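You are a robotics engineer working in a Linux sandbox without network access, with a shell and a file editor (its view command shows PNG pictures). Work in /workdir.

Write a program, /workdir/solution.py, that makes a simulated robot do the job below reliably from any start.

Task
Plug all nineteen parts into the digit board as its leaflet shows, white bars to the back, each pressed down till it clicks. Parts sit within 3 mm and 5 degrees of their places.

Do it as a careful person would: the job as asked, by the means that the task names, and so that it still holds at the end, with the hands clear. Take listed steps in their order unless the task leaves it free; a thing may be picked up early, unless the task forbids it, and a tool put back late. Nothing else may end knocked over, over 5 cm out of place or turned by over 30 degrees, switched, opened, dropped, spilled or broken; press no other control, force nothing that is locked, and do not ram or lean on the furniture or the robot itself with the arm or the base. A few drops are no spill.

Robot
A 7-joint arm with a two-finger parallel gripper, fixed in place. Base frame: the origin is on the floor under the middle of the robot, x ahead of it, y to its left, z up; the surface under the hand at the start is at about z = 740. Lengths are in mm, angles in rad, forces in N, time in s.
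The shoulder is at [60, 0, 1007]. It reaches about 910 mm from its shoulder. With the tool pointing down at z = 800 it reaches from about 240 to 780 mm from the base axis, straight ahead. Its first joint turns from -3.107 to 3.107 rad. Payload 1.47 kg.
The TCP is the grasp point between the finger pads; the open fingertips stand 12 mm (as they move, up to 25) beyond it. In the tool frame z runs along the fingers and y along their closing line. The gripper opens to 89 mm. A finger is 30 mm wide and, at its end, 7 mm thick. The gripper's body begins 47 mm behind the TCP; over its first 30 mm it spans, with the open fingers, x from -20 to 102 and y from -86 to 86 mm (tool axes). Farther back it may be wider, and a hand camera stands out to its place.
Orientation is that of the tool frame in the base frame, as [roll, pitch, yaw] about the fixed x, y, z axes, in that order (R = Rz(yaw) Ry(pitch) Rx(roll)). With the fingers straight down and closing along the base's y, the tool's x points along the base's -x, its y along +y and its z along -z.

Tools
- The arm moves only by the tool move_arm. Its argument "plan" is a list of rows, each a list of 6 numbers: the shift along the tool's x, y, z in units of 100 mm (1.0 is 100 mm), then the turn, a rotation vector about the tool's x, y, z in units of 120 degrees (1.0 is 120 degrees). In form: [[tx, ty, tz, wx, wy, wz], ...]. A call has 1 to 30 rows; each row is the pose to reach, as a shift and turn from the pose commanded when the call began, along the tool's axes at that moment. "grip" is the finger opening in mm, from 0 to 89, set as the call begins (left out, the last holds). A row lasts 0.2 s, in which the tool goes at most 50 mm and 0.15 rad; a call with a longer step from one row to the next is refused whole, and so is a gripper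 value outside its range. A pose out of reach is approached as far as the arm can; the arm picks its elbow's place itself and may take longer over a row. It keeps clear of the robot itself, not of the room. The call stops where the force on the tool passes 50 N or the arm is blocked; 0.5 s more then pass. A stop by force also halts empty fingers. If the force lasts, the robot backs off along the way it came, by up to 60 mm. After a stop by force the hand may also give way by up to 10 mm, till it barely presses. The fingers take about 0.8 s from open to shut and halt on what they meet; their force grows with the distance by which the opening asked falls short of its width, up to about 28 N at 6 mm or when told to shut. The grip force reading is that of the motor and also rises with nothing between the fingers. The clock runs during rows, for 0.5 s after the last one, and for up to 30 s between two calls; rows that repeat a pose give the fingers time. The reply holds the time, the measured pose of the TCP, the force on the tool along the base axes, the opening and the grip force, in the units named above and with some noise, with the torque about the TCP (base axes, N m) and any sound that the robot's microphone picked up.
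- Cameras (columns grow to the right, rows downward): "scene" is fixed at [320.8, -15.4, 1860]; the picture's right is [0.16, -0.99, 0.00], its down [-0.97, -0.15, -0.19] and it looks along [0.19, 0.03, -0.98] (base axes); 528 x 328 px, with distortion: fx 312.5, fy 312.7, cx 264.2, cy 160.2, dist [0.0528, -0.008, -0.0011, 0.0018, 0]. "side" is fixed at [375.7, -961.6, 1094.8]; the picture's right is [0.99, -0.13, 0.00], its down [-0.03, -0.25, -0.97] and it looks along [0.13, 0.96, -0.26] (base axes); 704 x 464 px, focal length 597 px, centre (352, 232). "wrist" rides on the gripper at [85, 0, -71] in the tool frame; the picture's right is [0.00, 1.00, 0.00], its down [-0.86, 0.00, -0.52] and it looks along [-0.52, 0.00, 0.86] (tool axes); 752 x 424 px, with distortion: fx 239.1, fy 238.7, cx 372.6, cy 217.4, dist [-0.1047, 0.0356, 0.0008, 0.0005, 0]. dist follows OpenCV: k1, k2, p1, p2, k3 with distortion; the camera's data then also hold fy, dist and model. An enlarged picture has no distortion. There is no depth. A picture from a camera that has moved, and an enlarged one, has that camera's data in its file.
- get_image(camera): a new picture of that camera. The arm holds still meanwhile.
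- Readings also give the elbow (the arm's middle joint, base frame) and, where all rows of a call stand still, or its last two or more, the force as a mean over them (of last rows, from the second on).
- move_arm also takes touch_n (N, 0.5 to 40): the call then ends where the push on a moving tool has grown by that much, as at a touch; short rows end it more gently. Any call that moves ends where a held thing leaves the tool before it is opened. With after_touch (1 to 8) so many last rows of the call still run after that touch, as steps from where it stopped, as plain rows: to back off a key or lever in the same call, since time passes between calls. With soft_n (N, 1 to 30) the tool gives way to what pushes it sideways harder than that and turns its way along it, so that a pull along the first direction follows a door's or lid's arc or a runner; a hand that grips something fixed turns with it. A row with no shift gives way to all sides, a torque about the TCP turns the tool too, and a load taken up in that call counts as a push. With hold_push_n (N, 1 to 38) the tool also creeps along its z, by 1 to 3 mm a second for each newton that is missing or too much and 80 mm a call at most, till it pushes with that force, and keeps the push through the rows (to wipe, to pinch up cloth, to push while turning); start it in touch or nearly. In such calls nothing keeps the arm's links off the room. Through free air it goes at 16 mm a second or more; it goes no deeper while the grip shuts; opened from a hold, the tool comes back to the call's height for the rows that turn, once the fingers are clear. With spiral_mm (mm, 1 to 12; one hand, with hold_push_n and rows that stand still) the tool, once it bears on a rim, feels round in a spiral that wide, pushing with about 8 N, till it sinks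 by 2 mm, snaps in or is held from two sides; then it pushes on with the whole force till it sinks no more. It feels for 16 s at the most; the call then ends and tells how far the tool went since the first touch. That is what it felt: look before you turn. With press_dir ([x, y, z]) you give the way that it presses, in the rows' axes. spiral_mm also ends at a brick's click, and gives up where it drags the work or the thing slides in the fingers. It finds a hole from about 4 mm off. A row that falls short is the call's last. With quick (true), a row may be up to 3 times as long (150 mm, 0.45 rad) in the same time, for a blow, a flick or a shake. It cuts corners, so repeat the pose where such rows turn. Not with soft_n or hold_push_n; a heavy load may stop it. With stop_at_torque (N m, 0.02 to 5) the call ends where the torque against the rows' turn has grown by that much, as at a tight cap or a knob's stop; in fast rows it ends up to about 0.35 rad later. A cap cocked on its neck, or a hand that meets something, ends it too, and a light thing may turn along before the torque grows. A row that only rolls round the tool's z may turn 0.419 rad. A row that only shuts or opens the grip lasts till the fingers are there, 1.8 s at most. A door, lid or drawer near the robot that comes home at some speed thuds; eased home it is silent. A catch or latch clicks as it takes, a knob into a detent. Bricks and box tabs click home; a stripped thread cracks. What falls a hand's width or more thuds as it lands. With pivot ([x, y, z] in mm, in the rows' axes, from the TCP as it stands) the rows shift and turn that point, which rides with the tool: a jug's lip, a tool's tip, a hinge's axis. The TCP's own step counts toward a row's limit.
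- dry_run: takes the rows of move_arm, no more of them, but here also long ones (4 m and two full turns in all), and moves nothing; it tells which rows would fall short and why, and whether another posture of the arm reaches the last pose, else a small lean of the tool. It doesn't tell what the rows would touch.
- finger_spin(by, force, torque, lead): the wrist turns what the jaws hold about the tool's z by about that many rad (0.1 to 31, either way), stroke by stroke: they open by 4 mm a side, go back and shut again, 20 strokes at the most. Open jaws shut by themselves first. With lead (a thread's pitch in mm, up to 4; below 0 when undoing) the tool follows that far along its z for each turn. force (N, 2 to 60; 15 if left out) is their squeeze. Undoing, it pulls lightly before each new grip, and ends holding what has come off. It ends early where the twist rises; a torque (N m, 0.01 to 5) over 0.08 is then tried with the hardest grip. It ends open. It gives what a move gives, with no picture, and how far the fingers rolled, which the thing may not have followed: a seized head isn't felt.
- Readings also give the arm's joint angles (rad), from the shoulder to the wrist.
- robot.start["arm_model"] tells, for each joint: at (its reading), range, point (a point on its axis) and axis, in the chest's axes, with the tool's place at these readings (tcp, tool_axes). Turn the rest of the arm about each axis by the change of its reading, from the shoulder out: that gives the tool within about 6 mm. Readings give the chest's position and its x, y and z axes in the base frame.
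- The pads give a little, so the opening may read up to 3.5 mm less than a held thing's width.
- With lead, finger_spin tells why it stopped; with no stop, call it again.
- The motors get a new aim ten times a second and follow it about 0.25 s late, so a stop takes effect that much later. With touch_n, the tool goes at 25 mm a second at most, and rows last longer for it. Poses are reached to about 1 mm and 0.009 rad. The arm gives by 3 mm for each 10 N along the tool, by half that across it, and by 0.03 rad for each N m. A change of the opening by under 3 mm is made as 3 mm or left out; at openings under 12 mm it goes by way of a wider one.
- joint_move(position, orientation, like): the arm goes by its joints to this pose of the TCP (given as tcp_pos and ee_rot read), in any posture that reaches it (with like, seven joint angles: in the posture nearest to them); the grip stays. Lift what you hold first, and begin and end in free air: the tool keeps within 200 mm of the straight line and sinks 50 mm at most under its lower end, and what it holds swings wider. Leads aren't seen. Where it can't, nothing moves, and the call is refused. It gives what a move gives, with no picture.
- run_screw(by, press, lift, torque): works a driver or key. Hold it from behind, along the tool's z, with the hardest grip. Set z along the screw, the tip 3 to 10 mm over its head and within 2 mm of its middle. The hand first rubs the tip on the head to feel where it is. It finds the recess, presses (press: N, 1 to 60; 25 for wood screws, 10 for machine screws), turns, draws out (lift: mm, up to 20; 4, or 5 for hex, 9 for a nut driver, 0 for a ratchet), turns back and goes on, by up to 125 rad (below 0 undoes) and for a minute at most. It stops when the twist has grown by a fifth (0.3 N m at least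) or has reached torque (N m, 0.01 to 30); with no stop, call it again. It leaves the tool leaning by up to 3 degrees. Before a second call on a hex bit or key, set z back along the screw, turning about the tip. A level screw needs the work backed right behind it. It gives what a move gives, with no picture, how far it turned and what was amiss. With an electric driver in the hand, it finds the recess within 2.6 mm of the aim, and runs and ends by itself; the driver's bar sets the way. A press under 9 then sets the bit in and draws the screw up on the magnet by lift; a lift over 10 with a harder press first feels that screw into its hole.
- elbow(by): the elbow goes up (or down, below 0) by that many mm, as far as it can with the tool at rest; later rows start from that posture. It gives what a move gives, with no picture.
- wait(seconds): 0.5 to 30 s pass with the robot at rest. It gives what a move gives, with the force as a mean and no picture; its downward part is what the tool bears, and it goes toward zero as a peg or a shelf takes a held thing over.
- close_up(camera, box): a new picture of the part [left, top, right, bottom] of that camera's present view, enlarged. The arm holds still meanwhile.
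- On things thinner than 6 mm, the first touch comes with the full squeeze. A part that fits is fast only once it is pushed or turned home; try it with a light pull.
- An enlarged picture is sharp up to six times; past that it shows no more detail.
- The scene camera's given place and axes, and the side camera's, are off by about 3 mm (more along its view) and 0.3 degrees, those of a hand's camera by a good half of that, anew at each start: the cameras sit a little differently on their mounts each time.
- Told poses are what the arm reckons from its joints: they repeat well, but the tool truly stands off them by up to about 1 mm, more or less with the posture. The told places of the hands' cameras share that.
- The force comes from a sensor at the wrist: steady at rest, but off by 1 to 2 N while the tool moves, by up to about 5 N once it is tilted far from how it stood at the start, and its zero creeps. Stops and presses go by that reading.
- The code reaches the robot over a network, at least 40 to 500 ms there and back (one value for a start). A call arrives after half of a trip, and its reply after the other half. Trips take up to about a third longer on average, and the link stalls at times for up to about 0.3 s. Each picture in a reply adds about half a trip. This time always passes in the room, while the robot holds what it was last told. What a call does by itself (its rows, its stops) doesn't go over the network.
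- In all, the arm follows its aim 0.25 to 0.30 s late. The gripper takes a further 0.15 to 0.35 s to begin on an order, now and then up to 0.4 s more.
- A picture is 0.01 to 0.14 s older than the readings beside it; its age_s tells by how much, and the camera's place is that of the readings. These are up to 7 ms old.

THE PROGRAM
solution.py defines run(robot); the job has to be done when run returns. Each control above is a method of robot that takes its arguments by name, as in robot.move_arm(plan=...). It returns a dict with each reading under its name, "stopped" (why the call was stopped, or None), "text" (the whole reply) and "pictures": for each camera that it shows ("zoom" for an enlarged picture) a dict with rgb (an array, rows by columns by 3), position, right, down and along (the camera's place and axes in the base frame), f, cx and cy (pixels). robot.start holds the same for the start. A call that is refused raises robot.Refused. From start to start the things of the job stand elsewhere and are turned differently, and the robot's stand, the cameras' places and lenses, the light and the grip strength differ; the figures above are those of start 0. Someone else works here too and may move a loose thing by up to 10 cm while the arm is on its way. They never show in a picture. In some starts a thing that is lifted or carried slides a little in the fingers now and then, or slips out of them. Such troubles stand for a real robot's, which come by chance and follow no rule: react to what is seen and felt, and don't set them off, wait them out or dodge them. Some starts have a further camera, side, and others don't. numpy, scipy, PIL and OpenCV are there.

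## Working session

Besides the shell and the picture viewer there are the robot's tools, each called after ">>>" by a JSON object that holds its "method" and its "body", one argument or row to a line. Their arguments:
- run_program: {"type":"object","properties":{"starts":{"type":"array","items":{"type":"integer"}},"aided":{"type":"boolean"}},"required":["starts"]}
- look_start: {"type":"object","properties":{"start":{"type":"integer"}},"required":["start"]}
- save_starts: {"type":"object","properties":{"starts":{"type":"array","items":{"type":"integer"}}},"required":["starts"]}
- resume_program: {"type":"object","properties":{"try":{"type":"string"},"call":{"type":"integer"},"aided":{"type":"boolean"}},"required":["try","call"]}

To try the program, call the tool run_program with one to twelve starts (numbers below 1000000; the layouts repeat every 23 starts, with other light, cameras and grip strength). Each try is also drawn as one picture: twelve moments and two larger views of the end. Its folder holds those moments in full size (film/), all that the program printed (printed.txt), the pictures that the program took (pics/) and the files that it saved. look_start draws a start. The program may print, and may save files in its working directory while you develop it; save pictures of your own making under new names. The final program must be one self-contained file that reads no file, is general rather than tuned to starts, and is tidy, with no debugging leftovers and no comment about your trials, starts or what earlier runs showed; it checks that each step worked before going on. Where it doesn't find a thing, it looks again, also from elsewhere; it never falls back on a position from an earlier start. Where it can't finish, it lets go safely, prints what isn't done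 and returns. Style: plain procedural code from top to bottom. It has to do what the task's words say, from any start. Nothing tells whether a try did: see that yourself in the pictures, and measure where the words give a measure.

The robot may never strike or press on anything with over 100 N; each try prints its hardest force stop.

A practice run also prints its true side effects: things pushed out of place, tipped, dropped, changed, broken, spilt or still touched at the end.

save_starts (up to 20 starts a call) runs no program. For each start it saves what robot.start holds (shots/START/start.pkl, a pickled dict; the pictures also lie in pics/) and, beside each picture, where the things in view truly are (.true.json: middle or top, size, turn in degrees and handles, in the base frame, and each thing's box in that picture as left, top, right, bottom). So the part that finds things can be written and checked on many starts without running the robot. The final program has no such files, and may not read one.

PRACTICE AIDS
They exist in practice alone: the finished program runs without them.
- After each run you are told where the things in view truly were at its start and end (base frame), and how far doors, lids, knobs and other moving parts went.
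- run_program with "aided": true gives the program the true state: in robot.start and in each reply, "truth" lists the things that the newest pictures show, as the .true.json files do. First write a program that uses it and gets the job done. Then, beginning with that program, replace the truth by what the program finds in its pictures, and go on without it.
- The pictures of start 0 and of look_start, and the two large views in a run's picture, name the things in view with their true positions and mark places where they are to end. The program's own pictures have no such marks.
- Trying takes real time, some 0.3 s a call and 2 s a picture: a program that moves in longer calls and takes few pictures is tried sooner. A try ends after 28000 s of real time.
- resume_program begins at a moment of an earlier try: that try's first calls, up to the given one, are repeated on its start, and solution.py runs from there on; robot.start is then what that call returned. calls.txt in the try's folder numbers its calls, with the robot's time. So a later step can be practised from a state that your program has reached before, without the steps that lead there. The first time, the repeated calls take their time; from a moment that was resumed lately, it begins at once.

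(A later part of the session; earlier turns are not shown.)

```bash
cd /workdir && cat src/40_arm.py src/50_board.py
```

```text
# ---------------------------------------------------------------- the arm

def learn_arm(robot):
    start, model = robot.start, robot.start["arm_model"]
    chest = pose(squared_up(start["chest axes"]), start["chest position"])
    arm.robot, arm.at, arm.held, arm.asked = robot, np.array(model["at"]), None, start["width"]
    arm.low, arm.high = np.transpose(model["range"]) + [[0.15], [-0.15]]
    arm.points, arm.axes = carry(chest, model["point"]), unit(np.array(model["axis"]) @ chest[:3, :3].T)
    arm.tool = chest @ pose(squared_up(model["tool_axes"]), model["tcp"])
    arm.wrist = carry(np.linalg.inv(arm.tool), arm.points[5])
    note(start)
    arm.aim, arm.lens = arm.pose, start["pictures"]["wrist"]
    arm.camera_offset, arm.camera_error = np.zeros(3), np.eye(4)
    arm.camera = np.linalg.inv(arm.pose) @ make_view(arm.lens).told


def note(reply):
    arm.pose = pose(Rotation.from_euler("xyz", reply["ee_rot"]).as_matrix(), reply["tcp_pos"])
    arm.angles, arm.width = np.array(reply["joint angles"]), reply["width"]


def command(control, target, **arguments):
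    """Runs one move, keeps track of the commanded pose, and notices a part that has left the fingers."""
    try:
        reply = control(**arguments)
    except arm.robot.Refused as refusal:
        raise Refusal(f"a move was refused: {refusal}") from None
    note(reply)
    if not reply["stopped"] and "hold_push_n" not in arguments and length(arm.pose[:3, 3] - target[:3, 3]) > 1.5:
        note(arm.robot.wait(seconds=1))
    arm.aim = arm.pose if reply["stopped"] or length(arm.pose[:3, 3] - target[:3, 3]) > 1.5 else target
    if arm.held and arm.width < arm.held.least - 5:
        arm.held, bench.stale = None, bench.stale or over_board(arm.pose[:3, 3], 50)
        raise Setback("the part slipped")
    return reply


def chain(angles):
    """For a stack of postures: the tool's poses, and a point on each joint's axis with its direction."""
    frames, points, axes = pose(position=np.zeros((len(angles), 3))), [], []
    for point, axis, change in zip(arm.points, arm.axes, (angles - arm.at).T):
        points.append(carry(frames, point))
        axes.append(frames[:, :3, :3] @ axis)
        frames = nudged(frames, np.outer(change, [0, 0, 0, *axis]), point)
    return frames @ arm.tool, np.stack(points, 1), np.stack(axes, 1)


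def from_stand(points):
    return length(points[..., :2] - arm.points[0, :2])


def stretch_of(tools):
    """About how far the wrist, which sits to the side of the tool's axis, must be from the shoulder for these poses."""
    shoulder = carry(np.linalg.inv(tools), arm.points[1])
    return np.hypot(length(shoulder[..., :2]) - length(arm.wrist[:2]), shoulder[..., 2] - arm.wrist[2])


def solve_angles(targets, angles):
    """Postures near the given ones that reach the targets with the elbow up, and their strain (infinite if none)."""
    angles, freedom = np.array(angles, float), np.array([1, 1, 0.03, 1, 1, 1, 1])
    reached, active = np.zeros(len(angles), bool), np.arange(len(angles))
    for _ in range(25):
        frames, points, axes = chain(angles[active])
        twist = Rotation.from_matrix(targets[active, :3, :3] @ np.swapaxes(frames[:, :3, :3], 1, 2)).as_rotvec()
        errors = np.hstack([(targets[active, :3, 3] - frames[:, :3, 3]) / 300, twist])
        rates = np.concatenate([np.cross(axes, frames[:, None, :3, 3] - points) / 300, axes], 2)
        weighted = rates * freedom[:, None]
        steps = weighted @ np.linalg.solve(np.swapaxes(rates, 1, 2) @ weighted + 2e-4 * np.eye(6), errors[..., None])
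        steps = steps[..., 0] * 0.5 / np.maximum(abs(steps).max(1), 0.5)
        angles[active] = np.clip(angles[active] + steps, arm.low, arm.high)
        reached[active] = abs(errors).max(1) < 1e-3
        active = active[~reached[active]]
        if not len(active):
            break
    frames, points, _ = chain(angles)
    stretch, room = length(points[:, 5] - arm.points[1]), np.minimum(angles - arm.low, arm.high - angles)
    leeway = np.minimum(from_stand(carry(frames, hand_skin(50, 300))).min(1), stretch - 32)
    twisted = abs(angles[:, 4])
    strain = np.maximum(0.2 * twisted, 3 * twisted - 4.5) + 2 * abs(angles[:, 2])
    strain += 3 * np.maximum(0.25 - room, 0).sum(1) + np.maximum(stretch - 600, 0) / 30
    strain += np.maximum(215 - leeway, 0) / 25 + np.maximum(162 - leeway, 0) / 2
    possible = reached & (leeway > 148) & (stretch < FULL_STRETCH) & (points[:, 5, 2] > bench.table + 95)
    return angles, np.where(possible, strain, np.inf)


def postures(targets):
    """The most comfortable posture for each target, and its strain."""
    seeds = np.array([[0, 0, 0, 1.2, roll, bend, 0] for roll, bend in ((0, 1.2), (0, -0.8), (1.5, 1.0), (-1.5, 1.0))])
    goals, angles = np.repeat(targets, len(seeds), 0), np.tile(seeds, (len(targets), 1))
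    wrists = carry(goals, (0, 0, arm.wrist[2])) - arm.points[1]
    angles[:, 0] = np.arctan2(wrists[:, 1], wrists[:, 0])
    left = np.swapaxes(chain(angles)[0], 1, 2)[:, :3, :3] @ goals[:, :3, :3]
    angles[:, 6] = np.arctan2(left[:, 1, 0] - left[:, 0, 1], left[:, 0, 0] + left[:, 1, 1])
    angles, strain = solve_angles(goals, np.clip(angles, arm.low, arm.high))
    best = np.arange(len(targets)) * len(seeds) + strain.reshape(len(targets), -1).argmin(1)
    return angles[best], strain[best]


@lru_cache(None)
def hand_skin(width, spacing):
    return skin(hand_boxes(width), spacing)


@lru_cache(None)
def finger_skin(width, spacing):
    return skin(finger_boxes(width), spacing)


def moving_points():
    """Points all over the hand and what it holds, in the tool's frame."""
    width = round(arm.width)
    held = [carry(arm.held.frame, part_skin(arm.held.kind))] if arm.held else []
    return np.vstack([hand_skin(width, 30), finger_skin(width, 30)] + held)


def raised(tools, points):
    """The poses straight above at which these points of the tool are high enough for a swing."""
    lift = np.maximum(bench.table + SWING_HEIGHT - carry(tools, points)[..., 2].min(-1), 0)
    return shifted(tools, lift[..., None] * UP)


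def reaching(tools, points):
    """Postures above some poses from which the arm can glide down to them, and the strain of that."""
    angles, strain = postures(raised(tools, points))
    below, strain_below = solve_angles(tools, angles)
    return angles, np.maximum(strain, strain_below) + 3 * np.maximum(abs(below - angles).max(1) - 0.5, 0)


def follow(path, **options):
    """Takes the tool through some poses, one to a row; tells whether a touch ended that."""
    ways = np.linalg.inv(arm.aim) @ path
    rows = np.hstack([ways[:, :3, 3] / 100, np.degrees(Rotation.from_matrix(ways[:, :3, :3]).as_rotvec()) / 120])
    stopped = command(arm.robot.move_arm, path[-1], plan=rows.tolist(), **options)["stopped"]
    if (stopped and "touch_n" not in options) or (not stopped and length(arm.pose[:3, 3] - path[-1, :3, 3]) > 8):
        raise Setback("the hand didn't get where it was sent")
    return bool(stopped)


def glide(target, pace=40.0, **options):
    """A straight move of the tool, pace mm to a row; tells whether a touch ended it."""
    way = np.linalg.inv(arm.aim) @ target
    step = np.r_[way[:3, 3], Rotation.from_matrix(way[:3, :3]).as_rotvec()]
    count = int(min(30, 1 + max(length(step[:3]) / pace, length(step[3:]) / 0.1)))
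    return follow(nudged(arm.aim, np.outer(np.arange(1, count + 1) / count, step)), **options)


def set_grip(width):
    if abs(width - arm.asked) > 1:
        arm.asked = float(np.clip(width, 0, 89))
        command(arm.robot.move_arm, arm.aim, plan=[[0.0] * 6], grip=arm.asked)


def rise(pace=40.0):
    target = raised(arm.aim, moving_points())
    if target[2, 3] > arm.aim[2, 3] + 1:
        glide(target, pace)


def route_to(goal):
    """The postures through which the joints reach a goal with the hand clear of everything."""
    count, points = 400, moving_points()
    spread = np.linspace(0, 1, count)[:, None] * (0.3, 0.5, 0, 0.7, 0.7, 0.7, 0.5)
    vias = np.clip((arm.angles + goal) / 2 + dice.normal(size=(count, 7)) * spread, arm.low, arm.high)
    shares = np.linspace(0, 1, 10)[:, None]
    paths = np.stack([arm.angles + shares * (vias - arm.angles)[:, None],
                      vias[:, None] + shares * (goal - vias)[:, None]], 1)
    tools = chain(paths.reshape(-1, 7))[0].reshape(count, 2, -1, 4, 4)
    places = tools[..., :3, 3]

    def permitted(legs):
        straight = np.linspace(legs[..., 0, :], legs[..., -1, :], legs.shape[-2], axis=-2)
        sag = np.minimum(legs[..., 0, 2], legs[..., -1, 2]) - legs[..., 2].min(-1)
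        return (sag < 40) & (length(legs - straight).max(-1) < 170)

    costs = length(np.diff(places, axis=2)).sum((1, 2)) + 3 * places[..., 2].max((1, 2)) + 100 * length(vias - vias[0])
    costs += 2000 * ~permitted(places).all(1) - 400 * (np.arange(count) == 0)
    for index in np.argsort(costs):
        swept = carry(tools[index].reshape(-1, 4, 4), points)
        room = np.min([swept[..., 2] - bench.table - PASSING_HEIGHT, distance_to(swept, bench.leaflets) - 20,
                       from_stand(swept) - 160], (0, 2))
        if room.min() > min(0, room[0] - 2, room[-1] - 2):
            return [goal] if index == 0 and permitted(places[0].reshape(-1, 3)) else [vias[index], goal]
    raise Setback("no clear way was found")


def trace(target, angles):
    """Follows the way of a joint move in rows, which may fold the arm further."""
    tools = chain(np.linspace(arm.angles, angles, 300))[0]
    steps = np.maximum(length(np.diff(tools[:, :3, 3], axis=0)) / 36, angle_between(tools[1:], tools[:-1]) / 6.5)
    path = np.concatenate([tools[1:][np.diff(np.floor(np.cumsum(steps)), prepend=0) > 0], target[None]])
    for first in range(0, len(path), 20):
        follow(path[first:first + 20])


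def swing(target, angles):
    """Moves by the joints to a pose in free air."""
    for posture in route_to(angles):
        tool = target if posture is angles else chain(posture[None])[0][0]
        place, orientation = tool[:3, 3].tolist(), Rotation.from_matrix(tool[:3, :3]).as_euler("xyz").tolist()
        try:
            reply = command(arm.robot.joint_move, tool, position=place, orientation=orientation, like=posture.tolist())
            if reply["stopped"]:
                raise Setback("a swing was stopped")
        except Refusal:
            trace(tool, posture)


def travel(target, angles=None):
    """Goes up, swings over by the joints, and glides down to the target."""
    rise()
    if angles is None:
        angles, strain = (result[0] for result in reaching(target[None], moving_points()))
        if not np.isfinite(strain):
            raise Setback("a pose is out of reach")
    above = raised(target, moving_points())
    angles = solve_angles(above[None], angles[None])[0][0]
    if length(arm.aim[:3, 3] - above[:3, 3]) + angle_between(arm.aim, above) > 0.1:
        swing(above, angles)
    if above[2, 3] > target[2, 3] + 0.01:
        glide(target, 25)


# ---------------------------------------------------------------- looking

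def photograph(point, half_width):
    """An enlarged picture from the hand's camera round a point; half_width is in pixels of the plain picture."""
    lens = arm.lens
    local = carry(np.linalg.inv(arm.pose @ arm.camera), point)
    flat = np.clip(local[:2] / max(local[2], 1), -1.3, 1.3)
    bulge = 1 + lens["dist"][0] * (flat @ flat) + lens["dist"][1] * (flat @ flat) ** 2
    size = np.array(np.shape(lens["rgb"])[1::-1])
    half = half_width * size / size[0]
    middle = np.clip(flat * bulge * lens["f"] + (lens["cx"], lens["cy"]), half, size - half)
    corners = [int(value) for value in (*(middle - half), *(middle + half))]
    picture = arm.robot.close_up(camera="wrist", box=corners)["pictures"]["zoom"]
    return make_view(picture, finger_boxes(arm.width, arm.pose))


def viewpoints(point, distance, yaws=(0, -50, 50)):
    """Reachable tool poses with a point well inside the picture: poses, postures, ways to the camera, and strain."""
    bearing = np.degrees(np.arctan2(*(point - arm.points[0])[1::-1]))
    slants = [(0, 0)] + list(product((16, 34), range(0, 360, 45)))
    sights = np.array([turn("z", heading) @ turn("y", slant) @ UP for slant, heading in slants])
    rotations = np.array([turn("z", bearing + yaw) @ turn("y", -tilt) @ DOWN
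                          for yaw, tilt in product(yaws, range(-15, 56, 10))])
    sights, rotations = np.repeat(sights, len(rotations), 0), np.tile(rotations, (len(sights), 1, 1))
    tools = pose(rotations, point + distance * sights - rotations @ arm.camera[:3, 3])
    local = carry(np.linalg.inv(tools @ arm.camera), point)
    off_centre = length((local[:, :2] / local[:, 2:] + (0, 0.38)) * (0.5, 1))
    placed = carry(tools, moving_points())
    usable = (off_centre < 0.2) & (placed[..., 2].min(1) > bench.table + SWING_HEIGHT)
    usable[usable] = distance_to(placed[usable], bench.leaflets).min(1) > 25
    angles, strain = postures(tools[usable]) if usable.any() else (np.zeros((0, 7)), np.zeros(0))
    return tools[usable], angles, sights[usable], strain + 2 * off_centre[usable]


def look(point, distance, half_width, costs, yaws=(0, -50, 50)):
    """A picture of a point from the viewpoint that a function of the way to the camera and the posture likes best."""
    tools, angles, sights, strain = viewpoints(point, distance, yaws)
    costs = costs(sights) + 0.3 * strain + 0.1 * length(angles - arm.angles)
    for index in np.argsort(costs)[:3]:
        if np.isfinite(costs[index]):
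            try:
                travel(tools[index], angles[index])
                return [photograph(point, half_width)]
            except Setback as setback:
                print(f"Trying another viewpoint: {setback}.")
    return []


def from_above(sights):
    return 3 * length(sights - UP)


# ---------------------------------------------------------------- the board and the calibration

def dark_spots(view, height, radius=2.1):
    """Pixels in the middle of dark round spots that could be holes in a level surface."""
    size = radius * view.focal / np.linalg.norm(on_level(view, view.centre, height) - view.frame[:3, 3])
    light = view.rgb.max(2)
    disc = cv2.getStructuringElement(cv2.MORPH_ELLIPSE, (2 * int(2.2 * size) + 5,) * 2)
    ground = cv2.morphologyEx(cv2.GaussianBlur(light, (0, 0), 1), cv2.MORPH_CLOSE, disc)
    dark = cv2.GaussianBlur(light, (0, 0), 0.7) < 0.42 * ground
    _, _, stats, middles = cv2.connectedComponentsWithStats(dark.astype(np.uint8))
    width, tall, area = stats[:, 2:].T
    round_ones = (np.maximum(width, tall) < 1.7 * np.minimum(width, tall)) & (area > 0.6 * width * tall)
    return middles[round_ones & (area > 0.8 * size ** 2) & (area < 7 * size ** 2) & in_picture(view, middles, 2 * size)]


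def match_pattern(spots, pattern, yaws, tolerance=4.0):
    """The level pose that lays most of the pattern on the spots, and how many that are."""
    best, tree = (np.eye(4), 0), cKDTree(spots)
    for yaw in yaws:
        turned = pattern @ turn("z", yaw).T
        offsets = (spots[:, None] - turned[::1 + len(pattern) // 6]).reshape(-1, 3)
        distances = tree.query(offsets[:, None] + turned, distance_upper_bound=tolerance)[0]
        counts = np.maximum(1 - (distances / tolerance) ** 4, 0).sum(1)
        if counts.max() > best[1]:
            best = pose(turn("z", yaw), offsets[counts.argmax()]), counts.max()
    return best


def socket_sightings(view, board, tolerance):
    """The sockets that a view shows, and their pixels."""
    pixels = dark_spots(view, board[2, 3])
    distances, nearest = cKDTree(carry(board, SOCKETS)).query(on_level(view, pixels, board[2, 3]))
    return SOCKETS[nearest[distances < tolerance]], pixels[distances < tolerance]


def camera_offset(views):
    """How far the camera's told places are shifted in the base frame against the tool's readings."""
    rows = [np.hstack([view.tool[:3, :3], np.eye(3)]) for view in views] + [np.eye(3, 6, 3) * [[0.1], [0.1], [0.7]]]
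    gaps = [view.told[:3, 3] - view.tool[:3, 3] for view in views] + [np.zeros(3)]
    return np.linalg.lstsq(np.vstack(rows), np.concatenate(gaps), rcond=None)[0][3:]


def calibrate(views, board):
    """Fits the board's pose and the camera's error to the sockets seen from all sides."""
    def placed(values):
        arm.camera_error = nudged(np.eye(4), values[:6])
        for view in views:
            view.frame = corrected(view.told)
        return nudged(board, [*values[6:9], 0, 0, values[9]])

    def misses(values):
        frame = placed(values)
        errors = [(project(view, carry(frame, sockets)) - pixels).ravel()
                  for view, (sockets, pixels) in zip(views, seen)]
        return np.concatenate(errors + [values[:3] / 2, values[3:6] / 0.004])

    values = np.zeros(10)
    for tolerance in (5.0, 2.0):
        frame = placed(values)
        seen = [socket_sightings(view, frame, tolerance) for view in views]
        values = least_squares(misses, values, loss="soft_l1", f_scale=0.5, x_scale="jac").x
    bench.board = placed(values)
    bench.table = bench.board[2, 3] - BOARD_HEIGHT


def paper_white(views):
    """The colour of the board's paper, against which all colours are judged."""
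    points = carry(bench.board, [(x, y, 0) for x in range(-100, 101, 5) for y in range(-155, 156, 5)])
    colours = np.vstack([sample(view.rgb, project(view, points))[in_picture(view, project(view, points))]
                         for view in views])
    colours = colours[colours.max(1) < 248]
    white = np.median(colours[colours.sum(1) > np.percentile(colours.sum(1), 40)], 0)
    return white * 140 / white[1]


def find_board():
    """Looks over the table till the sockets' pattern shows, then measures it from several sides; gives those views."""
    views, height = [], bench.table + BOARD_HEIGHT
    for x, y in product((580, 430, 700), (50, -200, 300)):
        for view in look(np.array([x, y, height]), 330, 215, from_above, (0,)):
            spots = on_level(view, dark_spots(view, height), height)
            board, count = match_pattern(spots, SOCKETS, np.arange(-40, 40.1, 1.0)) if len(spots) > 20 else (None, 0)
            if count > 22:
                views = [view]
        if views:
            break
    else:
        return []
    sides = (0, 0, 1), (0, 0.3, 0.95), (0, -0.3, 0.95), (-0.5, 0, 0.85), (0.4, 0, 0.9)
    for sight, yaw in zip(sides, (0, 80, -80, 0, 0)):
        views += look(board[:3, 3], 250, 215, lambda sights: 5 * length(sights - sight), (yaw,))
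    arm.camera_offset = camera_offset(views)
    calibrate(views, shifted(board, -arm.camera_offset))
    bench.white = paper_white(views)
    return views
```

```bash
cd /workdir && sed -n 58,400p src/10_head.py
```

```text
# What the program knows of the arm and the bench.
arm = SimpleNamespace()
bench = SimpleNamespace()
dice = np.random.default_rng(1)


class Setback(Exception):
    """A step didn't work; the caller makes the hand safe and tries again."""


class Refusal(Setback):
    """The robot wouldn't begin a move."""


# ---------------------------------------------------------------- geometry

def turn(axis, degrees):
    return Rotation.from_euler(axis, degrees, degrees=True).as_matrix()


def pose(rotation=np.eye(3), position=(0, 0, 0)):
    """One pose, or a stack of them where the arguments are stacks."""
    rotation, position = np.asarray(rotation, float), np.asarray(position, float)
    result = np.zeros(np.broadcast_shapes(rotation.shape[:-2], position.shape[:-1]) + (4, 4))
    result[..., :3, :3], result[..., :3, 3], result[..., 3, 3] = rotation, position, 1
    return result


def squared_up(axes):
    """The rotation whose columns are closest to three axes given with rounding errors."""
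    return Rotation.from_matrix(np.transpose(axes)).as_matrix()


def shifted(frame, by):
    return pose(position=by) @ frame


def carry(frame, points):
    """Points given in a frame, expressed in that frame's parent."""
    points = np.asarray(points, float)
    origin = frame[..., None, :3, 3] if frame.ndim > 2 and points.ndim > 1 else frame[..., :3, 3]
    return points @ np.swapaxes(frame[..., :3, :3], -1, -2) + origin


def nudged(frame, step, about=(0, 0, 0)):
    """The frame shifted by step[:3] and turned by step[3:] round a point, all in its own axes."""
    step = np.asarray(step, float)
    rotation = Rotation.from_rotvec(step[..., 3:].reshape(-1, 3)).as_matrix().reshape(step.shape[:-1] + (3, 3))
    return frame @ pose(rotation, step[..., :3] + about - rotation @ np.asarray(about, float))


def angle_between(a, b):
    trace = np.einsum("...ij,...ij->...", a[..., :3, :3], b[..., :3, :3])
    return np.degrees(np.arccos(np.clip((trace - 1) / 2, -1, 1)))


def length(vectors):
    return np.sqrt(np.einsum("...i,...i->...", vectors, vectors))


def unit(vectors):
    return vectors / (length(vectors)[..., None] + 1e-9)


def box(frame, low, high):
    return frame, np.minimum(low, high).astype(float), np.maximum(low, high).astype(float)


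def box_faces(low, high, spacing, inset=False):
    """Points on the six faces of a box, with their normals and the area that each stands for."""
    low, high = np.array(low, float), np.array(high, float)
    counts = np.maximum(np.ceil((high - low) / spacing), 1).astype(int)
    cells = (high - low) / counts
    ticks = [a + (np.arange(n) + 0.5) * c if inset else np.linspace(a, b, n + 1)
             for a, b, n, c in zip(low, high, counts, cells)]
    rows = []
    for axis, side in product(range(3), (-1, 1)):
        lines = [[high[k] if side > 0 else low[k]] if k == axis else ticks[k] for k in range(3)]
        rows += [(*point, *(side * np.eye(3)[axis]), cells.prod() / cells[axis]) for point in product(*lines)]
    rows = np.array(rows)
    return rows[:, :3], rows[:, 3:6], rows[:, 6]


def skin(boxes, spacing):
    """Points all over some boxes."""
    return np.unique(np.vstack([carry(frame, box_faces(low, high, spacing)[0]) for frame, low, high in boxes]), axis=0)


def distance_to(points, boxes, limit=30.0):
    """How far each point is from the nearest box, negative inside one, and no more than limit."""
    flat = points.reshape(-1, 3)
    result, (x, y, z) = np.full(len(flat), float(limit)), np.ascontiguousarray(flat.T)
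    for frame, low, high in boxes:
        middle, half = carry(frame, (low + high) / 2), (high - low) / 2
        span = abs(frame[:3, :3]) @ half + limit
        around = (abs(x - middle[0]) < span[0]) & (abs(y - middle[1]) < span[1])
        near = np.flatnonzero(around & (z < middle[2] + span[2]))
        if len(near):
            beyond = abs((flat[near] - middle) @ frame[:3, :3]) - half
            inside = np.minimum(np.maximum(np.maximum(beyond[:, 0], beyond[:, 1]), beyond[:, 2]), 0)
            result[near] = np.minimum(result[near], length(np.maximum(beyond, 0)) + inside)
    return result.reshape(points.shape[:-1])


def boxes_near(points, boxes, reach):
    return [solid for solid in boxes if distance_to(points, [solid], reach).min() < reach]


def first_hit(eye, rays, boxes):
    """After how many times its own length each ray from the eye meets a box."""
    result = np.full(rays.shape[:-1], 1e4).ravel()
    for frame, low, high in boxes:
        start = frame[:3, :3].T @ (eye - frame[:3, 3])
        rate = 1 / (frame[:3, :3].T @ rays.reshape(-1, 3).T + 1e-9)
        a, b = (low - start)[:, None] * rate, (high - start)[:, None] * rate
        enter, leave = np.minimum(a, b).max(0), np.maximum(a, b).min(0)
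        result = np.where((enter < leave) & (leave > 0), np.minimum(result, enter), result)
    return result.reshape(rays.shape[:-1])


def hidden(points, eye, boxes):
    return first_hit(eye, points - eye, boxes) < 1


# ---------------------------------------------------------------- the shapes of things

def is_large(kind):
    return len(KINDS[kind][1]) > 2


def body_middle(kind):
    return np.array([0, 0, KINDS[kind][0][2] / 2])


def part_boxes(kind, frame=np.eye(4)):
    """The body, what sits on top, and the pins."""
    (x, y, z), pins, (middle, top_x, top_y, top_z) = KINDS[kind]
    return [box(frame, (-x / 2, -y / 2, 0), (x / 2, y / 2, z)),
            box(frame, (middle - top_x / 2, -top_y / 2, z), (middle + top_x / 2, top_y / 2, z + top_z))] + [
        box(frame, (a - PIN_RADIUS, b - PIN_RADIUS, -PIN_LENGTH), (a + PIN_RADIUS, b + PIN_RADIUS, 0)) for a, b in pins]


@lru_cache(None)
def part_skin(kind):
    return skin(part_boxes(kind), 7.0)


def finger_tip(width):
    """How far the fingertips stand beyond the TCP; they move on an arc."""
    return np.sqrt(55 ** 2 - (width / 2 - 9) ** 2) - 30


def finger_boxes(width, frame=np.eye(4)):
    half, tip = width / 2, finger_tip(width)
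    return [box(frame, (-across, side * (half + inner), tip - back), (across, side * (half + outer), tip - front))
            for side in (-1, 1) for across, inner, outer, front, back in ((15, 0, 7, 0, 42), (9, 7, 13.5, 10.5, 42))]


def hand_boxes(width):
    """The hand behind the fingers: the linkage, the body, the plug box, the camera and its stalk."""
    half, tip, same = width / 2, finger_tip(width), np.eye(4)
    return [box(same, (-16, -half - 24, tip - 60), (16, half + 24, tip - 40)),
            box(same, (-16, -half - 44, -82), (16, half + 44, tip - 58)),
            box(same, (-27, -50, -100), (27, 50, -44)),
            box(same, (-40, -44, -280), (40, 44, -100)),
            box(same, (-56, -17, -120), (-30, 17, -81)),
            box(pose(turn("y", -31), (92, 0, -83)), (-15, -16, -14), (15, 16, 14)),
            box(pose(turn("y", 45), (65, 0, -122)), (-9, -9, -42), (9, 9, 42))]


def over_board(point, margin):
    x, y, _ = abs(carry(np.linalg.inv(bench.board), point))
    return bool(x < BOARD_LENGTH / 2 + margin and y < BOARD_WIDTH / 2 + margin)


def new_part(kind, frame, quality, failures=()):
    """A loose part; its failures are the tool's poses with which it has been tried."""
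    middle = carry(frame, body_middle(kind))
    return SimpleNamespace(kind=kind, frame=frame, middle=middle, quality=quality, failures=list(failures))


def fixed_boxes(trim=0.0):
    """The table, the board with its feet, the racks, the leaflets (less a trim) and the parts that are plugged in."""
    x, y, board = BOARD_LENGTH / 2, BOARD_WIDTH / 2, bench.board
    return ([box(board, (-900, -900, -200), (900, 900, -BOARD_HEIGHT)), box(board, (-x, -y, -200), (x, y, 0))]
            + [box(board, (a * x, b * 125, -40), (a * (x + 20), b * 149, 4 - BOARD_HEIGHT))
               for a, b in product((-1, 1), repeat=2)]
            + [part_boxes("rack", rack)[0] for rack in bench.racks]
            + [box(frame, low + trim, high - trim) for frame, low, high in bench.leaflets]
            + [solid for kind, frame in bench.plugged for solid in part_boxes(kind, frame)[:2]])


def loose_boxes(but=None):
    """The clutter and the loose parts, except for shadows that might be the black link."""
    parts = [part for part in bench.parts if part is not but and (part.kind != "black" or part.quality > LIKELY)]
    return bench.clutter + [solid for part in parts for solid in part_boxes(part.kind, part.frame)]
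```

```bash
cd /workdir && grep -n -E "colour_map|near_brass|\.rgb|\.maps|log_colour" src/*.py | cut -c1-170; cat dev/ed.py
```

```text
src/20_pictures.py:35:    return np.stack(np.meshgrid(*(np.arange(0, size, stride) for size in view.rgb.shape[1::-1])), -1)
src/20_pictures.py:39:    (rows, columns), u, v = view.rgb.shape[:2], pixels[..., 0], pixels[..., 1]
src/20_pictures.py:77:def log_colour(view):
src/20_pictures.py:79:    if "log" not in view.maps:
src/20_pictures.py:80:        view.maps["log"] = np.log(cv2.GaussianBlur(view.rgb, (0, 0), 0.9) / bench.white + 0.03).astype(np.float32)
src/20_pictures.py:81:    return view.maps["log"]
src/20_pictures.py:88:    return np.percentile(sample(log_colour(view), grid)[..., 1] - 0.55 * paper, 60)
src/20_pictures.py:96:def near_brass(view, size):
src/20_pictures.py:98:    if size not in view.maps:
src/20_pictures.py:100:        view.maps[size] = cv2.dilate(colour_map(view, "brass"), disc)
src/20_pictures.py:101:    return view.maps[size]
src/20_pictures.py:113:    return around - lit + 0.4 * near_brass(view, 13) + near_brass(view, 3)
src/20_pictures.py:116:def colour_map(view, name):
src/20_pictures.py:118:    if name not in view.maps:
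src/20_pictures.py:119:        r, g, b = cv2.split(log_colour(view))
src/20_pictures.py:130:                              (np.clip(-light - 0.45, 0.3, 0.55) + near_brass(view, 3) - tint) / 0.1],
src/20_pictures.py:139:        view.maps[name] = np.clip(0.5 + np.min(margins, 0), 0, 1).astype(np.float32)
src/20_pictures.py:140:    return view.maps[name]
src/20_pictures.py:154:            shown = colour_map(view, name) * (1 + near_brass(view, 13) if name == "black" else 1)
src/30_fit.py:47:        colour = cv2.remap(colour_map(view, kind), u, v, cv2.INTER_LINEAR) * seen
src/30_fit.py:52:            brass = sum(sample(near_brass(view, size), strip).mean(1) for size in (2, 6))
src/30_fit.py:95:    colours, inside = np.exp(sample(log_colour(view), lines) / 2), sample(colour_map(view, kind), lines)
src/30_fit.py:156:        light = sample(log_colour(view), lines).mean(-1)
src/30_fit.py:163:            marked = colour_map(view, "bar")
src/30_fit.py:165:            marked = near_brass(view, 2) if kind == "black" else 1 - colour_map(view, kind)
src/50_board.py:8:    light = view.rgb.max(2)
src/50_board.py:71:    colours = np.vstack([sample(view.rgb, project(view, points))[in_picture(view, project(view, points))]
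src/55_survey.py:27:        light = np.where(in_picture(view, pixels), sample(log_colour(view), pixels).min(-1), np.nan)
src/55_survey.py:28:        paper = ndimage.maximum_filter1d(sample(colour_map(view, "paper"), pixels), 3, 0)
def sub(path,a,b,new):
    path='/workdir/src/'+path; s=open(path).read(); i=s.index(a); j=s.index(b,i+1) if b else len(s); open(path,'w').write(s[:i]+new+s[j:])
def rep(path,a,b):
    path='/workdir/src/'+path; s=open(path).read(); assert a in s,a; open(path,'w').write(s.replace(a,b))
```

```bash
cd /workdir && cat src/60_plan.py
```

```text
# ---------------------------------------------------------------- choosing a grasp

@lru_cache(64)
def grasp_table(kind, closing):
    """A part's width along a closing direction, and tool poses in its frame with turn numbers, costs and overhangs.

    The pads lie flat on the body's sides, or else pinch its corners and pins. The overhang is how far above
    its seat the part is when the fingers just clear the board.
    """
    flat = closing in SIDES
    points = box_faces(*part_boxes(kind)[0][1:], 2.0, inset=True)[0] if flat else skin(part_boxes(kind), 2.0)
    depths = points @ closing
    sides = points[depths > depths.max() - 0.7], points[depths < depths.min() + 0.7]
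    width, middle = round(np.ptp(depths)), (sides[0].mean(0) + sides[1].mean(0)) / 2
    offsets = np.array([(side, 0, depth) for side in np.arange(-12, 12.1, 1.5) for depth in range(-10, 11)])
    offsets *= 2.5 if is_large(kind) and flat else 1
    offsets = offsets[offsets[:, 2] < 14]
    first, rows = unit(np.cross(closing, np.eye(3)[np.argmin(np.abs(closing))])), []
    for number, along in enumerate(Rotation.from_rotvec(np.outer(np.radians(range(0, 360, 5)), closing)).apply(first)):
        rotation = np.column_stack([np.cross(closing, along), closing, along])
        bearings = [(side - middle) @ rotation - offsets[:, None] for side in sides[:2 - flat]]
        margins = [np.minimum(15 - abs(local[..., 0]), 15.5 - abs(local[..., 2] + 15.5)) for local in bearings]
        if flat:
            covered = margins[0] > 1
            area, need = 4.0 * covered.sum(1), 110 if is_large(kind) else 48
            lever = length(covered @ ((sides[0] - middle) @ rotation)[:, ::2] / np.maximum(covered.sum(1), 1)[:, None])
            costs, usable = 2.3 * need / np.maximum(area, 1) + 0.03 * lever + 0.4 * closing[0], area >= need
        else:
            least = np.min([margin.max(1) for margin in margins], 0)
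            costs = 6.5 + 5 / np.maximum(least, 1) - sum((margin > 1).mean(1) for margin in margins)
            usable = least > 2
        tools = pose(rotation, middle + (offsets - finger_tip(width) * UP) @ rotation.T)
        overhang = np.maximum(1.5 - carry(tools, finger_skin(width, 50))[..., 2].min(1), 0) if flat else 99 + 0 * costs
        rows.append([column[usable] for column in (tools, np.full(len(costs), number), costs, overhang)])
    return [width] + [np.concatenate(column) for column in zip(*rows)]


@lru_cache(None)
def closing_points(width, gap):
    """Points on the ends of the fingers, open and shut."""
    reach = finger_tip(width) - finger_tip(width + 2 * gap)
    opened, shut = finger_skin(width + 2 * gap, 7.5) + max(reach, 0) * UP, finger_skin(width, 7.5)
    points = np.vstack([opened, shut[(shut[:, 2] > finger_tip(width) - 1) | (abs(shut[:, 1]) < width / 2 + 1)]])
    return points[points[:, 2] > finger_tip(width) - 30]


def crowding(tools, points, margin, fixed, loose):
    """The cost of these points of the tool coming close to things: infinite in fixed ones, high in loose ones."""
    placed = carry(tools, points)
    hard = distance_to(placed, fixed, margin + 2).min(1) - margin
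    soft = distance_to(placed, loose, margin + 2).min(1) - margin
    return np.where(hard < 0, np.inf, 0.35 * (2 - hard) ** 2) + np.where(soft < 0, 15 - soft, 1 - soft / 2)


def hand_cost(tools, width, loose):
    """The cost of the hand's body being at each pose, with the postures from which it comes down there."""
    costs = crowding(tools, hand_skin(width, 13), 4.0, fixed_boxes(16), loose + bench.leaflets)
    clear, angles = np.isfinite(costs), np.zeros((len(tools), 7))
    if clear.any():
        angles[clear], strain = reaching(tools[clear], np.vstack([finger_skin(width, 50), 45 * UP]))
        costs[clear] += strain
    return costs, angles


def approach(tools):
    """The way up from a grasp that keeps the part between the fingers."""
    closing = tools[..., :3, 1]
    return unit(UP - closing * closing[..., 2:])


def possible_grasps(part, gap, others, closings=SIDES):
    """The grasps that fit round a part where it lies among other loose things, the best of each direction."""
    fixed, loose = (boxes_near(part.middle, boxes, 90) for boxes in (fixed_boxes(5), others))
    grasps = []
    for closing in closings:
        width, tools, turns, costs, overhang = grasp_table(part.kind, closing)
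        tools = part.frame @ tools
        usable = (tools[:, 2, 2] < -np.cos(np.radians(66))) & (stretch_of(tools) < FULL_STRETCH - 1)
        usable[usable] = carry(tools[usable], finger_skin(width, 50))[..., 2].min(1) > bench.table
        if not usable.any():
            continue
        tools, turns, costs, overhang = (column[usable] for column in (tools, turns, costs, overhang))
        costs = costs + crowding(tools, closing_points(width, gap), 0.6, fixed, loose) + 1 + tools[:, 2, 2]
        linkage = distance_to(carry(tools, skin(hand_boxes(width + 2 * gap)[:2], 40)), bench.leaflets, 5).min(1)
        straining = np.maximum(stretch_of(tools) - 630, 0) / 15
        order = np.argsort(costs + 0.12 * np.minimum(overhang, 8.5) + straining - linkage / 2)
        best = order[np.unique((2 * turns + (overhang > 8.5))[order], return_index=True)[1]]
        best = np.repeat(best[np.isfinite(costs[best])], 2)
        if not len(best):
            continue
        both = tools[best] @ pose(turn("z", 180 * np.arange(len(best))))
        above = shifted(both, 14 * approach(both))
        extra, angles = hand_cost(both, width + 2 * gap, others)
        extra += 0.3 * crowding(above, closing_points(width, gap), 0.6, fixed, loose)
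        extra += sum(5.0 * (angle_between(both, failed) < 22) for failed in part.failures)
        least = width if closing in SIDES else min(KINDS[part.kind][0])
        for tool, posture, cost, pluggable in zip(both, angles, costs[best] + extra, overhang[best] <= 8.5):
            if np.isfinite(cost):
                grasps.append(SimpleNamespace(tool=tool, held=np.linalg.inv(tool) @ part.frame, angles=posture,
                                              width=width, least=least, opening=width + 2 * gap,
                                              cost=cost, pluggable=pluggable))
    return grasps


def pinches(part):
    """The best grasps by the corners or pins, in any level direction; they only take a part to a better place."""
    ways = turn("z", np.arange(0, 180, 7.5)) @ bench.board[:3, 0] @ part.frame[:3, :3]
    grasps = possible_grasps(part, 4.0, loose_boxes(part), [(0, 0, 1)] + [tuple(way) for way in ways])
    return sorted(grasps, key=lambda grasp: grasp.cost)[:50]


def free_spots(part):
    """Three places on the table in front of the board with the most room round them."""
    spots = carry(bench.board, [(x, y, 8 - BOARD_HEIGHT) for x in range(-245, -160, 15) for y in range(-300, 301, 15)])
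    spots = spots[abs(spots[:, 1]) < 330]
    costs = 0.03 * length(spots - part.middle) - distance_to(spots, fixed_boxes()[1:] + loose_boxes(part), 75)
    chosen = []
    for _ in range(3):
        chosen.append(spots[costs.argmin()] - 8 * UP)
        costs = costs + 40 * (length(spots - chosen[-1]) < 70)
    return chosen


def resting_goals(part, seats=()):
    """Poses on the free table for a part, priced by how well it can be plugged in once it has settled there."""
    if is_large(part.kind):
        rests = [(turn("z", yaw), 0) for yaw in range(0, 360, 45)]
        rests += [(turn("y", 90) @ turn("z", roll), 4) for roll in range(0, 360, 90)]
    else:
        rests = [(turn("y", 90) @ turn("z", roll), 4 * (roll % 180 > 0)) for roll in (0, 180, 48, -48, 132, -132)]
        rests += [(turn("y", 45) @ turn("z", roll), 4) for roll in (0, 180)]
    goals, loose = [], loose_boxes(part)
    for spot, heading in product(free_spots(part), (65, 90, 115, -65, -90, -115)):
        facing_way = turn("z", np.degrees(np.arctan2(*(spot - arm.points[0])[1::-1])) + heading)
        turned = pose([facing_way @ rotation for rotation, _ in rests])
        points = carry(turned, part_skin(part.kind))
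        frames = shifted(turned, spot - np.column_stack([points[..., :2].mean(1), points[..., 2].min(1)]))
        later = 3 + 0.1 * (40 - distance_to(spot + facing_way @ (140, 0, 25), fixed_boxes()[1:] + loose, 40))
        if seats and not is_large(part.kind):
            move = best_move(part, possible_grasps(new_part(part.kind, frames[0], SURE), 4.5, loose), seats)
            later = min(move.cost, 15) if move else 15
        price = 2.5 + later + len(part.failures) + 0.05 * (60 - distance_to(spot + 8 * UP, loose, 60))
        goals += [(frame, price + extra + dice.uniform(0, max(len(part.failures) - 1, 0.01)))
                  for frame, (_, extra) in zip(frames, rests)]
    return goals


def seats_of(kind, seat):
    return [seat] if is_large(kind) else [seat, seat @ pose(turn("z", 180))]


def releasing(goals, held, width):
    """The tool poses that bring a held part to its goals, lifted till the fingers clear the surface; and the lifts."""
    tools = goals @ np.linalg.inv(held)
    surface = np.where(distance_to(goals[:, :3, 3], fixed_boxes()[1:2]) < 1, bench.board[2, 3], bench.table)
    lifts = np.maximum(surface + 1.5 - carry(tools, closing_points(width, 5))[..., 2].min(1), 0)
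    return shifted(tools, lifts[:, None] * UP), lifts


def release_cost(tools, width, loose):
    fingers = np.vstack([finger_skin(width, 7.5), finger_skin(width + 10, 7.5)])
    return crowding(tools, fingers, 0.6, fixed_boxes()[2:], loose) + hand_cost(tools, width + 10, loose)[0]


def best_move(part, grasps, goals):
    """The cheapest pair of a grasp and a goal, or None; goals without a price are seats."""
    frames, prices = (np.array(column) for column in zip(*goals))
    options = []
    for grasp in grasps:
        tools, lifts = releasing(frames, grasp.held, grasp.width)
        slant = np.degrees(np.arccos(unit(carry(np.linalg.inv(grasp.held), arm.camera[:3, 3]))[2]))
        unseen = (0.05 if is_large(part.kind) else 0.1) * max(0, slant - 40) + 0.03 * max(0, 16 - slant)
        leaning = 0.6 * (1 + tools[:, 2, 2]) * is_large(part.kind)
        repeated = sum(2.0 * (angle_between(tools, failed) < 15) for failed in bench.tried)
        costs = grasp.cost + prices + 0.12 * lifts + (prices == 0) * (unseen + leaning + repeated)
        usable = (tools[:, 2, 2] < -np.cos(np.radians(63))) & np.where(prices == 0, grasp.pluggable, lifts < 14)
        options += [(costs[k], grasp, k, tools[k]) for k in np.flatnonzero(usable)]
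    options.sort(key=lambda option: option[0])
    best = None
    for first in range(0, min(len(options), 600), 40):
        batch = options[first:first + 40]
        if best and batch[0][0] > best.cost - 0.5:
            break
        for width in {grasp.width for _, grasp, _, _ in batch}:
            alike = [option for option in batch if option[1].width == width]
            extras = release_cost(np.array([option[3] for option in alike]), width, loose_boxes(part))
            for (cost, grasp, k, _), extra in zip(alike, extras):
                if cost + extra < (best.cost if best else np.inf):
                    best = SimpleNamespace(cost=cost + extra, grasp=grasp, goal=frames[k], plugs=prices[k] == 0)
    return best


def plan_move(part, seats):
    """The best grasp for a part and where to take it: to one of the seats, or else to the free table."""
    grasps = possible_grasps(part, 4.5, loose_boxes(part))
    if min((grasp.cost for grasp in grasps), default=99) > 6:
        grasps += possible_grasps(part, 2.5, loose_boxes(part)) + pinches(part)
    seats = [(seat, 0) for seat in seats]
    move = best_move(part, grasps, seats) if seats else None
    if grasps and (move is None or move.cost > 5.5):
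        move = best_move(part, grasps, seats + resting_goals(part, seats))
    return move


def fingertip_poses(part):
    """Poses of the tool with the shut fingertips on top of a part, their postures and costs; the best first."""
    leans = np.array([turn("z", heading) @ turn("y", lean) @ turn("z", roll) @ DOWN for heading in range(0, 360, 15)
                      for lean in (0, 12, 25, 38, 50, 60) for roll in range(0, 360 if lean else 1, 90)])
    tips = carry(pose(leans), finger_skin(0, 7.5))
    lowest = tips[..., 2:] < tips[..., 2:].min(1, keepdims=True) + 0.2
    surface = carry(part.frame, part_skin(part.kind))
    top = surface[surface[:, 2] > surface[:, 2].max() - 2].mean(0)
    tools = pose(leans, top - (tips * lowest).sum(1) / lowest.sum(1))
    costs, angles = hand_cost(tools, 0, loose_boxes(part))
    costs += crowding(tools, finger_skin(0, 7.5), 1.0, fixed_boxes(), loose_boxes(part)) + 6 * (1 + tools[:, 2, 2])
    costs += sum(3.0 * (angle_between(tools, failed) < 22) for failed in part.failures)
    return [(tools[k], angles[k], costs[k]) for k in np.argsort(costs)[:12] if np.isfinite(costs[k])]


def plan_drag(part):
    """How to draw a part that is hard to grasp into the open, under the fingertips; None if there is no way."""
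    fixed, loose, pressings = fixed_boxes(), loose_boxes(part), fingertip_poses(part)
    surface, shares = carry(part.frame, part_skin(part.kind)), np.linspace(0, 1, 13)[1:, None]
    sides = surface[surface[:, 2] > surface[:, 2].min() + 2.5]
    ways = np.vstack([turn("z", np.arange(0, 360, 10)) @ (reach, 0, 0) for reach in (25, 45, 70, 100, 140)])
    swept = sides + (ways[:, None] * shares)[:, :, None]
    rubbing = np.maximum(min(distance_to(sides, fixed).min(), 2) - distance_to(swept, fixed, 2).min((1, 2)), 0)
    costs = (length(ways) / 25 + 2 * rubbing ** 2 + 4 * (distance_to(swept, loose, 2).min((1, 2)) < 0)
             + 6 * (distance_to(surface + ways[:, None], fixed).min(1) > 3)
             + dice.uniform(0, 0.5 * len(part.failures), len(ways))
             - distance_to(swept[:, -1], fixed[1:] + loose, 25).min(1) / 6 + from_stand(part.middle + ways) / 50)
    costs[rubbing >= 2] = np.inf
    best, shortlist = None, (np.argsort(costs.reshape(5, 36))[:, :3] + 36 * np.arange(5)[:, None]).ravel()
    for index in shortlist[np.isfinite(costs[shortlist])] if pressings else ():
        tools = np.array([shifted(tool, ways[index] * shares[2::3]) for tool, _, _ in pressings]).reshape(-1, 4, 4)
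        clear = hand_cost(tools, 0, [])[0] + crowding(tools, finger_skin(0, 7.5), 1.0, fixed, [])
        totals = costs[index] + clear.reshape(len(pressings), -1).max(1) + [cost for _, _, cost in pressings]
        moved = new_part(part.kind, shifted(part.frame, ways[index]), part.quality)
        progress = from_stand(part.middle) - from_stand(moved.middle)
        grasps = possible_grasps(moved, 4.5, loose, SIDES + ((0, 0, 1),))
        cost = totals.min() + min([20 - min(progress, 70) / 10] + [grasp.cost for grasp in grasps])
        if cost < (best.cost if best else np.inf):
            tool, angles, _ = pressings[totals.argmin()]
            best = SimpleNamespace(cost=cost, tool=tool, angles=angles, way=ways[index])
    return best
```

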